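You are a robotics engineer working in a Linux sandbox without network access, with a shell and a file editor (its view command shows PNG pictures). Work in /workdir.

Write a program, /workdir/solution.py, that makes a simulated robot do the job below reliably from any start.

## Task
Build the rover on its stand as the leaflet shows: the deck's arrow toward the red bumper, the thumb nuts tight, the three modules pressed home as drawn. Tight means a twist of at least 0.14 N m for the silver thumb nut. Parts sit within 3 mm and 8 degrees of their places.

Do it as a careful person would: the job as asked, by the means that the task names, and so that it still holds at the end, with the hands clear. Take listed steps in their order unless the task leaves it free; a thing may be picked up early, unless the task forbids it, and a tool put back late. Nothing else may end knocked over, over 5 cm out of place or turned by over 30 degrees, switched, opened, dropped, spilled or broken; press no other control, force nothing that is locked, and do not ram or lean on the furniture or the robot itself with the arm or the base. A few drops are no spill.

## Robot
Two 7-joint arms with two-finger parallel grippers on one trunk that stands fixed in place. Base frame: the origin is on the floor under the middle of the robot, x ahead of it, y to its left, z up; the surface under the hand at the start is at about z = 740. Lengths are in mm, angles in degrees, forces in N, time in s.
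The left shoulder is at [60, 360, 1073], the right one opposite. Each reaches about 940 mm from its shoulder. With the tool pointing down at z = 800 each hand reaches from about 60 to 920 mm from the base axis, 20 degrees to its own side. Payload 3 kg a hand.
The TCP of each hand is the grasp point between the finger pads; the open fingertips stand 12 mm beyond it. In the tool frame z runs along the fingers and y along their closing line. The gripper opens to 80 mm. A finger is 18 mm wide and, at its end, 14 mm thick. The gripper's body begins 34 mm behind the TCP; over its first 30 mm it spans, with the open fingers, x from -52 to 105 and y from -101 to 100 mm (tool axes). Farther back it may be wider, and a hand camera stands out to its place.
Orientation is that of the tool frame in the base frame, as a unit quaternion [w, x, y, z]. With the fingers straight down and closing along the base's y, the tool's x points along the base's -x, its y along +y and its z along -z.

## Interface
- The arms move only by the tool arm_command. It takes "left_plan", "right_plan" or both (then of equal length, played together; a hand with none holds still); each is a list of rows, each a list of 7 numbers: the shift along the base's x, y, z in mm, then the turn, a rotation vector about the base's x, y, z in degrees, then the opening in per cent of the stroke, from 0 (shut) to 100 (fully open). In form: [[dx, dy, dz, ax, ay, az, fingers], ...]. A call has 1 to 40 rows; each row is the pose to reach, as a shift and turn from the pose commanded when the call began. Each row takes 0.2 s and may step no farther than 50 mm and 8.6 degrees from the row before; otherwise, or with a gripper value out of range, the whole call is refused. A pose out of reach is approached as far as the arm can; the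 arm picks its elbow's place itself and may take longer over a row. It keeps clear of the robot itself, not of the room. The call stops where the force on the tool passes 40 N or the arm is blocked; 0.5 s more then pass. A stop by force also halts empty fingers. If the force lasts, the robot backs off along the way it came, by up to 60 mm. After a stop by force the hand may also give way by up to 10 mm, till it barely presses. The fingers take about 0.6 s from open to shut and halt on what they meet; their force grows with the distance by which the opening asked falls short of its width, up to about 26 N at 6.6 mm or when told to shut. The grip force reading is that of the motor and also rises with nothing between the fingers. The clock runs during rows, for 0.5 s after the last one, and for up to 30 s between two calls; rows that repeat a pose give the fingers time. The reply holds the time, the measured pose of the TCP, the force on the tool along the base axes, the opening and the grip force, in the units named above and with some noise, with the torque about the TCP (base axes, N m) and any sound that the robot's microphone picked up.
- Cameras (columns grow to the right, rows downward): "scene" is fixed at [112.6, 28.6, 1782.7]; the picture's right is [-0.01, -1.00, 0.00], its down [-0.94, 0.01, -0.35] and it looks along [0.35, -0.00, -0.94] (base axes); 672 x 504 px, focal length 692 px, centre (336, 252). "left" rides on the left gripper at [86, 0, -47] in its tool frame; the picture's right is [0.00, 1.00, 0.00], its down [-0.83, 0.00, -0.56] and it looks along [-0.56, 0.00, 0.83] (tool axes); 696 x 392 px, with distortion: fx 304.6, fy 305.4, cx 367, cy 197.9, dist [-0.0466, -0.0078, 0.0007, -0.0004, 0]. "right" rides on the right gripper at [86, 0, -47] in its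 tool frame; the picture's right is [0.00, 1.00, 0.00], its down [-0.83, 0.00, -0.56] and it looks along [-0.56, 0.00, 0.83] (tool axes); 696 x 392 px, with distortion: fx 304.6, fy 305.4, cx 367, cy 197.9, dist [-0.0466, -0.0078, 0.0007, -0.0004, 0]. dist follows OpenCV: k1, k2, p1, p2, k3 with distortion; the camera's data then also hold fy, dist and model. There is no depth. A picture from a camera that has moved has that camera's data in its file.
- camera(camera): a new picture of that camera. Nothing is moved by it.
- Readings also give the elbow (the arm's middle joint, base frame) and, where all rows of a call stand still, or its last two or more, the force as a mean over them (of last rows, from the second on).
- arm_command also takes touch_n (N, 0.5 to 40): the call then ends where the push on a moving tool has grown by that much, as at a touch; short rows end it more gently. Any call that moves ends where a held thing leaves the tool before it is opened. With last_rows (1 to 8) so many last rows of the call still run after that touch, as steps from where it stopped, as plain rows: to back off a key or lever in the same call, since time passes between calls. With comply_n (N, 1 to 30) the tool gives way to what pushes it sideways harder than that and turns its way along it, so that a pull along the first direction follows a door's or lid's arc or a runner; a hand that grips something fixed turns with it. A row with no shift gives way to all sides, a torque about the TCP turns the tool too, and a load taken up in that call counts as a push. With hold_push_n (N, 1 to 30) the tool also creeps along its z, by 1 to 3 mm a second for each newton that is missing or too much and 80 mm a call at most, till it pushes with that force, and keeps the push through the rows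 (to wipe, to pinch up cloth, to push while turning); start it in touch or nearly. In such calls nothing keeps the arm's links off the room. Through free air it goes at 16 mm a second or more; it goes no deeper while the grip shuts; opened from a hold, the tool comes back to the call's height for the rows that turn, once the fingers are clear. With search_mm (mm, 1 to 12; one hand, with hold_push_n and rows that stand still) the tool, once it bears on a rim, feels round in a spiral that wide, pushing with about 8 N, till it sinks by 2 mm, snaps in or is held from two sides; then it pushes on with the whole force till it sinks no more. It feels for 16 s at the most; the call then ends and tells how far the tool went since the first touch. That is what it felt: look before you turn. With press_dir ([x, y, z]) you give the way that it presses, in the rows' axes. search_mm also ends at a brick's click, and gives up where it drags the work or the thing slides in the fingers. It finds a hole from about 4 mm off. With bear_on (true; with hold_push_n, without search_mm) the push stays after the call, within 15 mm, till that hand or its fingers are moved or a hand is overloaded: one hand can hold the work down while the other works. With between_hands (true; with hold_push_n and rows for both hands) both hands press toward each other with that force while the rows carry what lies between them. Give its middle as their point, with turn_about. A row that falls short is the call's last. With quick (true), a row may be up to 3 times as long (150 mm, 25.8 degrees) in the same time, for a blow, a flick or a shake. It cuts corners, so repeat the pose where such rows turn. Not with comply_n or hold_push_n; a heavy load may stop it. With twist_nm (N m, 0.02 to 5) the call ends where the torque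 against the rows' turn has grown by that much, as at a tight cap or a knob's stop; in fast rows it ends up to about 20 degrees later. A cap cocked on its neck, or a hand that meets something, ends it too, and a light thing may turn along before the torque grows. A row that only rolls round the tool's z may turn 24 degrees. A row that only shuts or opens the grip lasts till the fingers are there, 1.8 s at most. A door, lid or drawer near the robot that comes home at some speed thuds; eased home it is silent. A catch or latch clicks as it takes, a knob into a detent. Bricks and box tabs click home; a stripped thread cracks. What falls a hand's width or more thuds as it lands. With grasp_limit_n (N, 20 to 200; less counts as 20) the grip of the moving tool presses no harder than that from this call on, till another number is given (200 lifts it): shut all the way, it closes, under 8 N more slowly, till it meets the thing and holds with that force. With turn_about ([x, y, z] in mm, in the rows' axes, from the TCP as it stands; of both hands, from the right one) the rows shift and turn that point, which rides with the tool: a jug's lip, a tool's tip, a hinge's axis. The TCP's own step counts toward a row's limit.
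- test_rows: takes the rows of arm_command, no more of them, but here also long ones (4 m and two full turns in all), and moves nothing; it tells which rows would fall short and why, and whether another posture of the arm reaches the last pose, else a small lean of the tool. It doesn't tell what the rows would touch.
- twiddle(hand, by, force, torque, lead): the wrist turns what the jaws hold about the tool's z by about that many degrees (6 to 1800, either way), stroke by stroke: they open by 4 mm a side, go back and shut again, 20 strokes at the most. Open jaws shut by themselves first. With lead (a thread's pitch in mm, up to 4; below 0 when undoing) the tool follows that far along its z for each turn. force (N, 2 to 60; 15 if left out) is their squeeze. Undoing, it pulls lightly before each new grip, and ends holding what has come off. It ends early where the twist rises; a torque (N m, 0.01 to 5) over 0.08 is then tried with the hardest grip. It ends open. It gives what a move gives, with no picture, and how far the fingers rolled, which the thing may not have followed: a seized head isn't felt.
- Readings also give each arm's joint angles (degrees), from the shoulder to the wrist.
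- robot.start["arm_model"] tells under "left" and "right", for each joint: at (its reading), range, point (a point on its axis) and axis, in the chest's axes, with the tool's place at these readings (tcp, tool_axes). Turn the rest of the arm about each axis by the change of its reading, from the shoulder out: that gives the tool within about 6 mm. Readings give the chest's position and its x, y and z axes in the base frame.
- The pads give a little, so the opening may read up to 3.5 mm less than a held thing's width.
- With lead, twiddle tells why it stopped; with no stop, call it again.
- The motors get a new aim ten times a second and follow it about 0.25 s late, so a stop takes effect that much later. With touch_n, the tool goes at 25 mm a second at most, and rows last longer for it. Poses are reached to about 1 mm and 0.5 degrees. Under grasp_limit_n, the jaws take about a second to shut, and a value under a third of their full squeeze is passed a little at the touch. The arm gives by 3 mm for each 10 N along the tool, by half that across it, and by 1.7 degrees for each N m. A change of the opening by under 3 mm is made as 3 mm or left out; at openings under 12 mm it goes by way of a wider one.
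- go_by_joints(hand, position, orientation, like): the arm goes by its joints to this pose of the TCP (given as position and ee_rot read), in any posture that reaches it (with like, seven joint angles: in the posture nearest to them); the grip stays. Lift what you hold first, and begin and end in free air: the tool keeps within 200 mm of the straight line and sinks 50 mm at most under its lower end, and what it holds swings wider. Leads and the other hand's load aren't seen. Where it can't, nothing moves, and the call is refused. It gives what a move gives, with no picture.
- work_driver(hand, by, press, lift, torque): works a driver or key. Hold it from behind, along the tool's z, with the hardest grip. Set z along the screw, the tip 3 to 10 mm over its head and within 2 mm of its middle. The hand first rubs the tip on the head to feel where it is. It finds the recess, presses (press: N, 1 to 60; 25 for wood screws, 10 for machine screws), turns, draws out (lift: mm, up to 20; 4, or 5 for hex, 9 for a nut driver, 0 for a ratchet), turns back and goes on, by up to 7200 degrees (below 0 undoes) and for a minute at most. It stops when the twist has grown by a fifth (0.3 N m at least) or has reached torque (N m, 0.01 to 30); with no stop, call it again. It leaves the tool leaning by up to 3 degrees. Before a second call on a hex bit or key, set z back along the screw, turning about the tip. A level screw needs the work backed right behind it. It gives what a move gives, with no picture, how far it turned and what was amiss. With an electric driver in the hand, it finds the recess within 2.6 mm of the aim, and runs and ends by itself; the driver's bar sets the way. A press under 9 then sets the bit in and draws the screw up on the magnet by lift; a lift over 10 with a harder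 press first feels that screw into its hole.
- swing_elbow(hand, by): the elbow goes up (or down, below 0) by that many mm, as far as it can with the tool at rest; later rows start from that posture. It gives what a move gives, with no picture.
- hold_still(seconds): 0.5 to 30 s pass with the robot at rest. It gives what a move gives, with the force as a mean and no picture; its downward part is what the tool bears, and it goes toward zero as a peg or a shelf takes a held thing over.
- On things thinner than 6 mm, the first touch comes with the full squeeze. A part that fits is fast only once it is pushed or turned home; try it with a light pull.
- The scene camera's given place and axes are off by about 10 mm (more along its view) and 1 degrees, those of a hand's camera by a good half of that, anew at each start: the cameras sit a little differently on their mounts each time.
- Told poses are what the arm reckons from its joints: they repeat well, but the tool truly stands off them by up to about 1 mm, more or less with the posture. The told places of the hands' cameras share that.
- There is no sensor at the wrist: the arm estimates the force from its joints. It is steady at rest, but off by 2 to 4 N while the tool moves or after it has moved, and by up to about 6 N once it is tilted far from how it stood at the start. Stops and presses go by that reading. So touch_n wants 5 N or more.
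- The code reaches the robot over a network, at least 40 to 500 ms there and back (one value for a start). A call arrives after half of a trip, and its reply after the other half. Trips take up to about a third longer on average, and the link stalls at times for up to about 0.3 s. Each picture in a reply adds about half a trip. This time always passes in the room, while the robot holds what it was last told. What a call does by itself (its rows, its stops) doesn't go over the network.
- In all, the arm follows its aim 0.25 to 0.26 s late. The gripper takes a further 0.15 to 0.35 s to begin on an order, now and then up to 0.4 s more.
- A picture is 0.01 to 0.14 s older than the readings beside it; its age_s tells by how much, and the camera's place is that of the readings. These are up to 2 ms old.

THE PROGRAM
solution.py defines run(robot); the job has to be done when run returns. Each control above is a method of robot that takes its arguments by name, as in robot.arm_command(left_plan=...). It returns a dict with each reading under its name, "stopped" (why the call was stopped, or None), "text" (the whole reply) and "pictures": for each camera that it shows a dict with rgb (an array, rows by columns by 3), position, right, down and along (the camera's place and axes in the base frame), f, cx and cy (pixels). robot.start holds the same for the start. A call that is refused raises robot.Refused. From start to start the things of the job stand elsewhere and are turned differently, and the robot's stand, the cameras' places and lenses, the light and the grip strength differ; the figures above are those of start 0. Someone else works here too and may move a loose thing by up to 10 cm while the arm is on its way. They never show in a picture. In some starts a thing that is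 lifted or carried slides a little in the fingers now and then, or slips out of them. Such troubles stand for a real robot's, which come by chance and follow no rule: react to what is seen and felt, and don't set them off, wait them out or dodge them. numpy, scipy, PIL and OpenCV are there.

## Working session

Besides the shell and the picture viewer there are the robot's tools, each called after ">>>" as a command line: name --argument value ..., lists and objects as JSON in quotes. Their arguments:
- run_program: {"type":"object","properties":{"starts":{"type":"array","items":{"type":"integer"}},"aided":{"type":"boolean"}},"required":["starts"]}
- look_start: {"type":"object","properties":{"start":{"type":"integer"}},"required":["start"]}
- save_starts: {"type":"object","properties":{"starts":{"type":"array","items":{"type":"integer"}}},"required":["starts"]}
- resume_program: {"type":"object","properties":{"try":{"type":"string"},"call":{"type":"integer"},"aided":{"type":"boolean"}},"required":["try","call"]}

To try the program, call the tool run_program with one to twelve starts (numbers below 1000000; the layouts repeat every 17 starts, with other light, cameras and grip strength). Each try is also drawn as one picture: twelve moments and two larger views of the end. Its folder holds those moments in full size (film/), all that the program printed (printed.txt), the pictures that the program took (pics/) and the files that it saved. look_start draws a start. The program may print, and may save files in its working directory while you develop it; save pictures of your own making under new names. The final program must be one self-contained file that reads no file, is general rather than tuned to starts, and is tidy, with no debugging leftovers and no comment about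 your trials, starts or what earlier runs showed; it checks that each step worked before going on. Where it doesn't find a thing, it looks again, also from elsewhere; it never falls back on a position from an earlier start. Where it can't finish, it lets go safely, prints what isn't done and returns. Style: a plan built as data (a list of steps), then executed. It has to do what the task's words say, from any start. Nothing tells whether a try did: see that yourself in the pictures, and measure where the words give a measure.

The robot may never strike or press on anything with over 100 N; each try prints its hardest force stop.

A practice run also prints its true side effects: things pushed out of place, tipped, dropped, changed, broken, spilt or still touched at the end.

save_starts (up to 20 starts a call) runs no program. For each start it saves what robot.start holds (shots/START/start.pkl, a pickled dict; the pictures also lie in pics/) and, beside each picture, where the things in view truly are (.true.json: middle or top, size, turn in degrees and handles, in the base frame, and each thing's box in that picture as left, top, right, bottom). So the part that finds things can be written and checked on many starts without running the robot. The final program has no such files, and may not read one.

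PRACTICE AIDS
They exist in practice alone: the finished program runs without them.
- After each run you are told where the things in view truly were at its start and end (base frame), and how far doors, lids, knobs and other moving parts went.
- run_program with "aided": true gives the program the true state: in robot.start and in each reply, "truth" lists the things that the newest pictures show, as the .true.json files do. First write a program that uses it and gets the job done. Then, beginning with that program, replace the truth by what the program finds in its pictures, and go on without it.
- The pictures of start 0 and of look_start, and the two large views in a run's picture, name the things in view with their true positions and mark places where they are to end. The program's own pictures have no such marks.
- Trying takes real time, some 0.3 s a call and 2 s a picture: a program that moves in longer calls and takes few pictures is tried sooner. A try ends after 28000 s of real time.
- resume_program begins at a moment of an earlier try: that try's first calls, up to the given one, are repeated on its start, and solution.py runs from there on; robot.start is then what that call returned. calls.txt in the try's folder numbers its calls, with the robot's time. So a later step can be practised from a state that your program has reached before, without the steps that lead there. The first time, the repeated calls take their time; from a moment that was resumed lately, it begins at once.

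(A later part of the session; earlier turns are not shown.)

```bash
cd /workdir; wc -l dev/src/*.py; cat dev/src/j_job.py
```

```text
   261 dev/src/a_geom.py
   147 dev/src/b_kit.py
   186 dev/src/c_view.py
    57 dev/src/d_fit.py
   306 dev/src/e_find.py
   204 dev/src/f_arm.py
   279 dev/src/g_plan.py
    94 dev/src/h_scene.py
   232 dev/src/i_hands.py
   429 dev/src/j_job.py
  2195 total


# ---------------------------------------------------------------- the steps of the job

# Where a part belongs, how far above that it begins to go in, the heights at which it may be let go, how far
# it may stand proud till it is made fast, and whether it is a push fit.
Seat = namedtuple("Seat", "name kind pose entry drops proud plugged", defaults=[(0,), 0, False])
PROBES = [0 * X] + [far * turn(a * Z) @ X for far in (0.8, 1.6) for a in (0, 180, 90, 270, 45, 225, 135, 315)]
LEVEL = (10, 10, 0.01, 0.001, 0.001, 3)
FIRM_PUSH, HARDEST_PUSH = 19, 31
TIGHT, NUT_GRIP, WRIST_STROKE = 0.16, 32, 282


def goals_of(seat):
    return [(0.25 * k, moved(seat.pose, drop * Z)) for k, drop in enumerate(seat.drops)]


def rolled(tool, start, end):
    """Tool poses, a row apart, that turn clockwise from one angle to another."""
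    count = max(1, int(np.ceil(abs(end - start) / 23.6)))
    return list(stepped(tool, np.outer(np.linspace(start, end, count + 1), np.r_[0 * Z, -Z])))


class Builder(Hands):
    """Each step either does its part of the job and sees that it is done, or raises a Setback and can be tried anew."""

    def find_kit(self):
        """Finds the mat from above, then calibrates the cameras and finds all that lies about from near by."""
        views, score = [], 0
        for ahead, aside in ((520, 220), (640, 260), (420, 300)):
            if score < 0.9:
                for arm in self.arms:
                    arm.frame = np.eye(4)
                    arm.swing(self.lookout(arm, ahead, aside)) or arm.slide(self.lookout(arm, ahead, aside))
                views += [arm.look() for arm in self.arms]
                frame, score = locate_kit(views)
        if score < 0.7:
            raise Setback("the kit isn't in sight")
        frame = frame @ fit(FIXTURES, np.eye(4), [view.placed(frame, np.eye(4)) for view in views], (), LEVEL, (8, 5, 3))[0]
        self.scene = Scene([(LEAFLET, pose((0, 230, 139), turn(60 * X)))])
        for arm in self.arms:
            arm.frame = frame
        self.working = self.arms[0]
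        sweeps = [(arm, self.sweep(arm)) for arm in self.arms[::-1]]
        points = []
        for arm, views in sweeps:
            arm.correction, seen = calibrate(views)
            points.append(seen)
        for doubt, reaches in ((LEVEL, (28, 18, 11, 7)), ((10, 10, 10, 0.001, 0.001, 3), (4, 2, 1.5))):
            views = [view.placed(frame, arm.correction) for arm, views in sweeps for view in views]
            shift, share = fit(FIXTURES, np.eye(4), views, (), doubt, reaches)
            frame = frame @ shift
        if share < 0.4:
            raise Setback("the pictures don't agree on where the kit is")
        views = [view.placed(frame, arm.correction) for arm, views in sweeps for view in views]
        for arm in self.arms:
            arm.frame = frame
        self.scene = Scene(locate_leaflet(views, inward(frame, np.concatenate(points))) + locate_clutter(views))
        self.scene.things.append(Thing(KINDS["deck"], fit(DECK, pose(DECK_ON_RAILS), views, (), LEVEL, (12, 7, 4, 2))[0]))
        self.scene.update(views)

    def find_parts(self):
        """Looks for the parts that are missing: where they were, at odd spots, and then all over the table."""
        for wide in (False, True):
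            if wide and self.scene.missing():
                turned = RANDOM.uniform(-30, 30)
                self.scene.update([view for arm in self.by_turn() for view in self.sweep(arm, turned)])
            for _ in range(4):
                if self.scene.missing() and self.scene.leads:
                    spot, radius = self.scene.leads.pop(0)
                    self.scene.update(self.look_round(spot, 3 + radius // 60, (130 + radius, 190 + radius)), spot, radius)

    def review(self, spot):
        """After a setback: frees the hand, looks at what lies round the spot, and finds what has gone missing."""
        if self.scene and self.scene.things:
            self.recover()
            if spot is not None:
                views = self.look_round(spot, 3, (190, 240))
                self.follow_board(views)
                self.scene.update(views, spot, 90)
            self.find_parts()

    def follow_board(self, views):
        """Keeps the frame on the work board, which lies loose, by new pictures of the working hand."""
        shift, share = fit(BOARD, np.eye(4), views, [(CHASSIS, np.eye(4))] + self.scene.bodies()[1:], LEVEL, (14, 9, 5, 3, 2))
        if share > fit(BOARD, np.eye(4), views, [(CHASSIS, np.eye(4))] + self.scene.bodies()[1:], (0.3, 0.03), (2,))[1] + 0.15:
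            for arm in self.arms:
                arm.frame = arm.frame @ shift
            for view in views:
                view.placed(self.working.frame, self.working.correction)

    def locate_seat(self, seat, views, others):
        """Where a seat is by these pictures of the chassis or of the deck, which both have a little play."""
        shape, home = (DECK, DECK_SEAT.pose) if seat.pose[2, 3] > DECK_TOP else (CHASSIS, np.eye(4))
        others = [body for body in others if body[0] not in (shape, FIXTURES)]
        near = fit(shape, home, views, others, (0.5, 0.5, 0.01, 0.005, 0.005, 0.1), (5, 3, 2))
        far = fit(shape, home, views, others, (3, 3, 0.01, 0.005, 0.005, 0.3), (15, 10, 6, 3, 2))
        found, share = far if far[1] > near[1] + 0.05 else near
        return found @ inverse(home) @ seat.pose if share > 0.25 else seat.pose

    def make_room(self, seats):
        """Sets aside the parts that the growing rover would put out of reach."""
        for number, seat in enumerate(seats):
            built = [(earlier.kind.shape, earlier.pose) for earlier in seats[:number]]
            if not built or seats[number - 1].kind is seat.kind:
                continue
            for _ in range(2 * seat.kind.count + 2):
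                if not any(self.move_away(thing) or self.free_up(thing) for thing in self.hemmed_in(seat, built)):
                    break

    def hemmed_in(self, seat, built):
        """The parts for a seat that lie near the chassis and will be hard to fetch once these bodies are there."""
        for thing in self.scene.loose(seat.kind):
            if np.all(abs(thing.spot[:2] - 25 * Y[:2]) < (215, 150)) and thing.stopovers < 2:
                later = self.scene.relief(thing).plus(built)
                if not best_transfer(thing.kind, thing.pose, goals_of(seat), later, self.arms, 2.5):
                    yield thing

    def move_away(self, thing):
        """Takes a part to a free place from which it can be fetched later; tells whether there was a way."""
        number = [seat.kind for seat in SEATS].index(thing.kind)
        relief = self.scene.relief(thing)
        later = relief.plus([(seat.kind.shape, seat.pose) for seat in SEATS[:number]] + [thing.body])
        transfer = best_stopover(thing.kind, thing.pose, goals_of(SEATS[number]), relief, self.by_turn(), later)
        if transfer:
            self.shift(thing, transfer)
        return bool(transfer)

    def free_up(self, thing):
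        """Makes room round a part: sets a neighbour aside, or drags the part out; tells whether there was a way."""
        if any(self.move_away(other) for other in self.scene.neighbours(thing)):
            return True
        if not self.drag(thing):
            return False
        self.review(thing.spot)
        return True

    def shift(self, thing, transfer):
        self.take(thing, transfer)
        thing.stopovers += 1
        self.set_down(transfer.arm, transfer.put)

    def fetch(self, seat):
        """Takes the handiest part for a seat, setting it down in between where one grasp won't do."""
        goals = goals_of(seat)
        for _ in range(5):
            options = []
            urgent = [thing for thing in self.scene.obstacles(seat) if thing.kind is seat.kind]
            for thing in sorted(self.scene.loose(seat.kind), key=lambda thing: (thing not in urgent, length(thing.spot))):
                direct = best_transfer(seat.kind, thing.pose, goals, self.scene.relief(thing), self.by_turn())
                options.append((direct.cost if direct else np.inf, thing, direct))
                if options[-1][0] < 2.2:
                    break
            for cost, thing, direct in sorted(options, key=lambda option: (option[1] not in urgent, option[0])):
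                relief, detour = self.scene.relief(thing), None
                if cost > 3 + 2 * thing.stopovers:
                    detour = best_stopover(seat.kind, thing.pose, goals, relief, self.by_turn(), relief)
                if detour and detour.cost / 2 + 1 < cost:
                    self.shift(thing, detour)
                    break
                if direct:
                    self.take(thing, direct)
                    return direct
            else:
                if not any(self.free_up(thing) for _, thing, _ in options):
                    break
        raise Setback(f"no {seat.kind.name} lies where a hand can take it", options[0][1].spot if options else None)

    def line_up(self, arm, seat):
        """Brings the load over its seat, by pictures that show both; gives the tool's pose for the part at home."""
        for _ in range(4):
            view = self.study_load(arm)
            load = view.tool @ arm.held
            home = self.locate_seat(seat, [view], self.scene.bodies(arm.load) + [(seat.kind.shape, load)])
            tool = likest(seat.kind, load, home) @ inverse(arm.held)
            hover = moved(tool, (seat.entry + 12) * Z)
            mm, degrees = apart(view.tool, hover)
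            if mm < 3 and degrees < 4:
                return tool
            lowest = moved(tool[None], (max(seat.drops) + 2) * Z)
            if np.isinf(arm.strain(lowest) + crowding(self.scene.relief(arm.load), lowest, view.opening)):
                break
            arm.slide(hover, 8)
        raise Setback(f"the {seat.kind.name} sits badly in the fingers")

    def push(self, arm, limit, lowest):
        """Pushes down, a little more each time, up to a force or down to a height; tells whether something snapped in."""
        lean = 0.2 * unit((inward(arm.frame, arm.linkage.points[0]) - arm.tool[:3, 3]) * (1, 1, 0))
        for _ in range(16):
            if arm.reading("wrist_force")[2] > limit or arm.tool[2, 3] < lowest:
                break
            if not arm.play([moved(arm.aim, 1.3 * (lean - Z))]):
                break
            if arm.heard("snap"):
                arm.play([moved(arm.aim, 1.3 * (lean - Z))])
                return True
        return False

    def ease(self, arm):
        """Takes the load off the hand where it is; tells whether something snapped in at that."""
        arm.slide(pose(arm.tool[:3, 3], arm.aim[:3, :3]), 3)
        return arm.heard("snap")

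    def lower_in(self, arm, seat, drop):
        """Feels for the way into a loose seat, in ever wider rings, and lowers the load till it is a drop from home."""
        for number, probe in enumerate(PROBES):
            if number % 3 == 0:
                tool = self.line_up(arm, seat)
            arm.settle(moved(tool, turn_onto(X, tool[:3, 0] * (1, 1, 0)) @ probe + (seat.entry + 2) * Z))
            arm.sink(tool[2, 3] + drop + 0.2)
            if arm.tool[2, 3] - tool[2, 3] < max(drop + 3, seat.entry - 8):
                return
            arm.slide(moved(tool, (seat.entry + (12 if number % 3 == 2 else 2)) * Z), 4)
        raise Setback(f"the {seat.kind.name} didn't go into its place", seat.pose[:3, 3])

    def plug_in(self, arm, seat):
        """Pushes a module into its socket, trying a little to the sides where it stays on the rim."""
        for number, probe in enumerate(PROBES[:5]):
            tool = self.line_up(arm, seat)
            arm.settle(moved(tool, 1.5 * turn_onto(X, tool[:3, 0] * (1, 1, 0)) @ probe + (seat.entry + 2) * Z))
            snapped = self.push(arm, FIRM_PUSH + 2 * number, tool[2, 3] - 2)
            if snapped or arm.tool[2, 3] - tool[2, 3] < seat.entry - 1.4:
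                snapped = snapped or self.push(arm, HARDEST_PUSH, tool[2, 3] - 2)
                arm.load.fast = self.ease(arm) or snapped
                return
            arm.slide(moved(tool, (seat.entry + 12) * Z), 4)
        raise Setback(f"the {seat.kind.name} didn't go into its socket", seat.pose[:3, 3])

    def place(self, seat):
        """Fetches a part, puts it in its seat and looks whether it is there."""
        for thing in self.scene.loose(seat.kind):
            if sits_in(seat.kind, thing.pose, seat.pose, seat.proud) and not self.scene.seated(seat):
                thing.seat = seat
        if self.scene.seated(seat):
            return
        for _ in range(4):
            others = [thing for thing in self.scene.obstacles(seat) if thing.kind is not seat.kind]
            if not any(self.move_away(thing) or self.free_up(thing) for thing in others):
                break
        transfer = self.fetch(seat)
        arm, thing = transfer.arm, transfer.arm.load
        drop = (transfer.put.tool @ transfer.held)[2, 3] - seat.pose[2, 3]
        self.travel(arm, moved(transfer.put.tool, (seat.entry + 12 - drop) * Z))
        if seat.plugged:
            self.plug_in(arm, seat)
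        else:
            self.lower_in(arm, seat, drop)
            self.ease(arm)
        self.let_go(arm, transfer.put.opening)
        thing.pose, thing.seat = likest(seat.kind, thing.pose, seat.pose), seat
        self.approve(seat, [arm.look()])

    def approve(self, seat, views):
        """Sees that a part is in its seat, taking more pictures where these leave a doubt."""
        thing, kind = self.scene.seated(seat), seat.kind
        for again in (False, True):
            if again:
                views = self.look_round(thing.spot, 3, (150, 190, 240), thing)
            home = self.locate_seat(seat, views, self.scene.bodies())
            findings = [confirm(kind, moved(home, high * Z), views, self.scene.bodies(thing), (1.5, 3))
                        for high in np.arange(0, seat.proud + 1, 2.5)]
            best = max(filter(None, findings), key=merit, default=None)
            if best and plausible(best) and sits_in(kind, best.pose, home, seat.proud * (not thing.fast)):
                high = np.clip(best.pose[2, 3] - home[2, 3], 0, seat.proud)
                thing.pose = likest(kind, thing.pose, moved(home, high * Z))
                return
        thing.seat, thing.fast = None, False
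        self.refind(thing, views)
        raise Setback(f"the {seat.name} doesn't sit in its place")

    def inspect(self, seats):
        """Looks these seats over from all sides, and mends what is amiss."""
        views = [view for x in (-45, 45) for view in self.look_round(np.array([x, 0, 65]), 2, (210, 250))]
        for seat in seats:
            if self.scene.seated(seat):
                self.approve(seat, views)
        for seat in seats:
            for action in actions_for(seat):
                action(self, seat)

    def over_nut(self, seat, opening):
        """Sets open jaws round a nut, with the wrist wound back for a long stroke; gives the arm and the tool's pose."""
        tools = pose(seat.pose[:3, 3] + (FINGERTIP + 2) * Z, np.array([tool_axes(yaw) for yaw in range(0, 360, 6)]))
        options = []
        for arm in self.by_turn():
            joints, way = arm.linkage.solve(arm.frame @ tools)[0][:, 6], arm.linkage.axes[6] @ arm.linkage.tool[:3, 2]
            wound_back = abs(joints - (arm.linkage.low[6] + 20 if way > 0 else arm.linkage.high[6] - 20))
            options.append((np.median(arm.strain(tools)) + 0.3 * len(options), arm, tools[wound_back.argmin()]))
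        _, arm, tool = min(options, key=lambda option: option[0])
        self.travel(arm, moved(tool, 35 * Z))
        arm.set_jaws(opening)
        view, nut = arm.look(), self.scene.seated(seat)
        seen, share = fit(NUT, nut.pose, [view], self.scene.bodies(nut), (1, 1, 0.1, 0.1, 0.1, 0.1), (8, 5, 3, 2))
        tool = moved(tool, np.clip(seen[:3, 3] - nut.pose[:3, 3], -1.5, 1.5) * (0.6, 0.6, 0) * (share > 0.5))
        if not arm.settle(tool, 0.5, touch_n=14):
            raise Setback("the fingers met something beside the thumb nut", nut.spot)
        return arm, tool

    def stroke(self, arm, tool, start, end, opening):
        """Turns a nut from one angle to another and opens the jaws.

        Gives the tool's pose, better centred, and the twist that the nut bore: by how much the wrist's reading fell
        as the jaws opened, for the reading's error stays the same while the arm stands still.
        """
        arm.play(rolled(tool, start, start))
        if not -2.5 < arm.grip(NUT_GRIP) - 2 * NUT.high[0] < 1.5:
            arm.set_jaws(opening)
            raise Setback("the jaws missed the thumb nut")
        gripped = [arm.tool]
        turned = arm.play(rolled(moved(tool, -1.5 * Z), start, end))
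        gripped.append(arm.tool)
        twist = arm.reading("wrist_torque")[2]
        arm.set_jaws(opening)
        if not turned:
            raise Setback("the wrist was stopped while turning the thumb nut")
        for held in gripped:
            tool = moved(tool, 0.6 * held[:3, 1] * (1, 1, 0) * np.clip(-inward(held, tool[:3, 3])[1], -1, 1))
        return tool, twist - arm.reading("wrist_torque")[2]

    def tighten(self, seat):
        """Runs a nut down in long strokes till the pads slip on it, then measures in short ones that it is tight."""
        self.place(seat)
        nut, opening = self.scene.seated(seat), 2 * NUT.high[0] + 6
        for strokes in (9, 2, 4):
            if nut.fast:
                return
            arm, tool = self.over_nut(seat, opening)
            for _ in range(strokes):
                tool, _ = self.stroke(arm, tool, 0, WRIST_STROKE, opening)
                arm.play(rolled(moved(tool, 2 * Z), WRIST_STROKE, 0))
            twists = []
            while len(twists) < 12 and not nut.fast:
                tool, twist = self.stroke(arm, tool, 7 * len(twists), 7 * len(twists) + 8, opening)
                twists.append(twist)
                nut.fast = np.sum(np.array(twists) >= TIGHT) > 1
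            self.let_go(arm, opening)
            self.approve(seat, [arm.look()])
        if not nut.fast:
            raise Setback(f"the {seat.name} doesn't come tight")

    def press(self, seat):
        """Presses a module that hasn't snapped in yet home with the shut fingertips."""
        self.place(seat)
        thing = self.scene.seated(seat)
        if thing.fast:
            return
        top = self.scene.relief().wider[4].at(seat.pose[:3, 3]) + FINGERTIP
        tools = pose(np.r_[seat.pose[:2, 3], top + 3], np.array([tool_axes(yaw) for yaw in (0, 180, 90, 270)]))
        costs = [arm.strain(tools) + crowding(self.scene.relief(), tools, 0) + (0, 0, 0.3, 0.3) for arm in self.by_turn()]
        which, way = np.unravel_index(np.argmin(costs), np.shape(costs))
        arm, tool = self.by_turn()[which], tools[way]
        self.travel(arm, moved(tool, 35 * Z))
        arm.set_jaws(0)
        arm.settle(tool, 0.5)
        snapped = self.push(arm, HARDEST_PUSH, top - seat.proud - 3)
        firm = arm.reading("wrist_force")[2] > HARDEST_PUSH
        thing.fast = self.ease(arm) or snapped or firm
        self.let_go(arm, 0)
        arm.set_jaws(STROKE)
        self.approve(seat, [arm.look()] if snapped else [])


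def sits_in(kind, where, home, proud):
    off = difference(home, likest(kind, home, where))
    return length(off[:2]) < 2.4 and -2 < off[2] < proud + 1.8 and length(off[3:]) < 6


def actions_for(seat):
    return [Builder.place] + [Builder.press] * seat.plugged + [Builder.tighten] * (seat.kind is KINDS["thumb nut"])


# ---------------------------------------------------------------- the plan

PLACES = ["rear left", "front left", "rear right", "front right"]
DRIVE_SEATS = [Seat(f"{place} wheel drive", KINDS["wheel drive"], pose((x, y, 52.7), turn(180 * Z * (y < 0))), 6.2)
               for place, (x, y) in zip(PLACES, POCKETS)]
BATTERY_SEAT = Seat("battery", KINDS["battery"], pose(51.5 * Z), 6.2)
SPACER_SEATS = [Seat(f"{place} spacer", KINDS["spacer"], pose((x, y, 54)), 39, drops=(1, 7, 14, 22))
                for place, (x, y) in zip(PLACES, STUDS)]
DECK_SEAT = Seat("deck", KINDS["deck"], pose(DECK_TOP * Z), 15)
NUT_SEATS = [Seat(f"{place} thumb nut", KINDS["thumb nut"], pose((x, y, 75)), 12, drops=(4,), proud=5)
             for place, (x, y) in zip(PLACES, STUDS)]
MODULE_SEATS = [Seat(name, KINDS[name], pose(at), 7, proud=5, plugged=True) for name, at
                in (("controller", (80, 0, 80.4)), ("motor driver", (-78, 0, 81)), ("range sensor", (0, 0, 120)))]
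UNDER_DECK, ON_TOP = DRIVE_SEATS + [BATTERY_SEAT] + SPACER_SEATS, [DECK_SEAT] + NUT_SEATS + MODULE_SEATS
SEATS = UNDER_DECK + ON_TOP

Step = namedtuple("Step", "name action arguments tries needed", defaults=[(), 10, True])


def steps_for(seats):
    return [Step(f"{action.__name__} the {seat.name}", action, [seat]) for seat in seats for action in actions_for(seat)]


PLAN = [
    Step("find the kit", Builder.find_kit, tries=3),
    Step("find the parts", Builder.find_parts, tries=2, needed=False),
    Step("make room round the chassis", Builder.make_room, [SEATS], tries=6, needed=False),
    *steps_for(UNDER_DECK),
    Step("check the parts under the deck", Builder.inspect, [UNDER_DECK]),
    *steps_for(ON_TOP),
    Step("check the rover", Builder.inspect, [DRIVE_SEATS + ON_TOP], tries=4),
]


def attempt(builder, step):
    """Carries a step out, anew after each setback; tells whether it worked."""
    spot = None
    for number in range(step.tries):
        try:
            if number:
                builder.review(spot)
            step.action(builder, *step.arguments)
            return True
        except (Setback, builder.refused) as trouble:
            spot = getattr(trouble, "spot", None)
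            print(f"{step.name}: {trouble}")
    return False


def run(robot):
    builder = Builder(robot)
    for number, step in enumerate(PLAN):
        if not attempt(builder, step) and step.needed:
            print("Not done:", ", ".join(step.name for step in PLAN[number:]))
            break
    else:
        print("The rover is built.")
    builder.withdraw()
```

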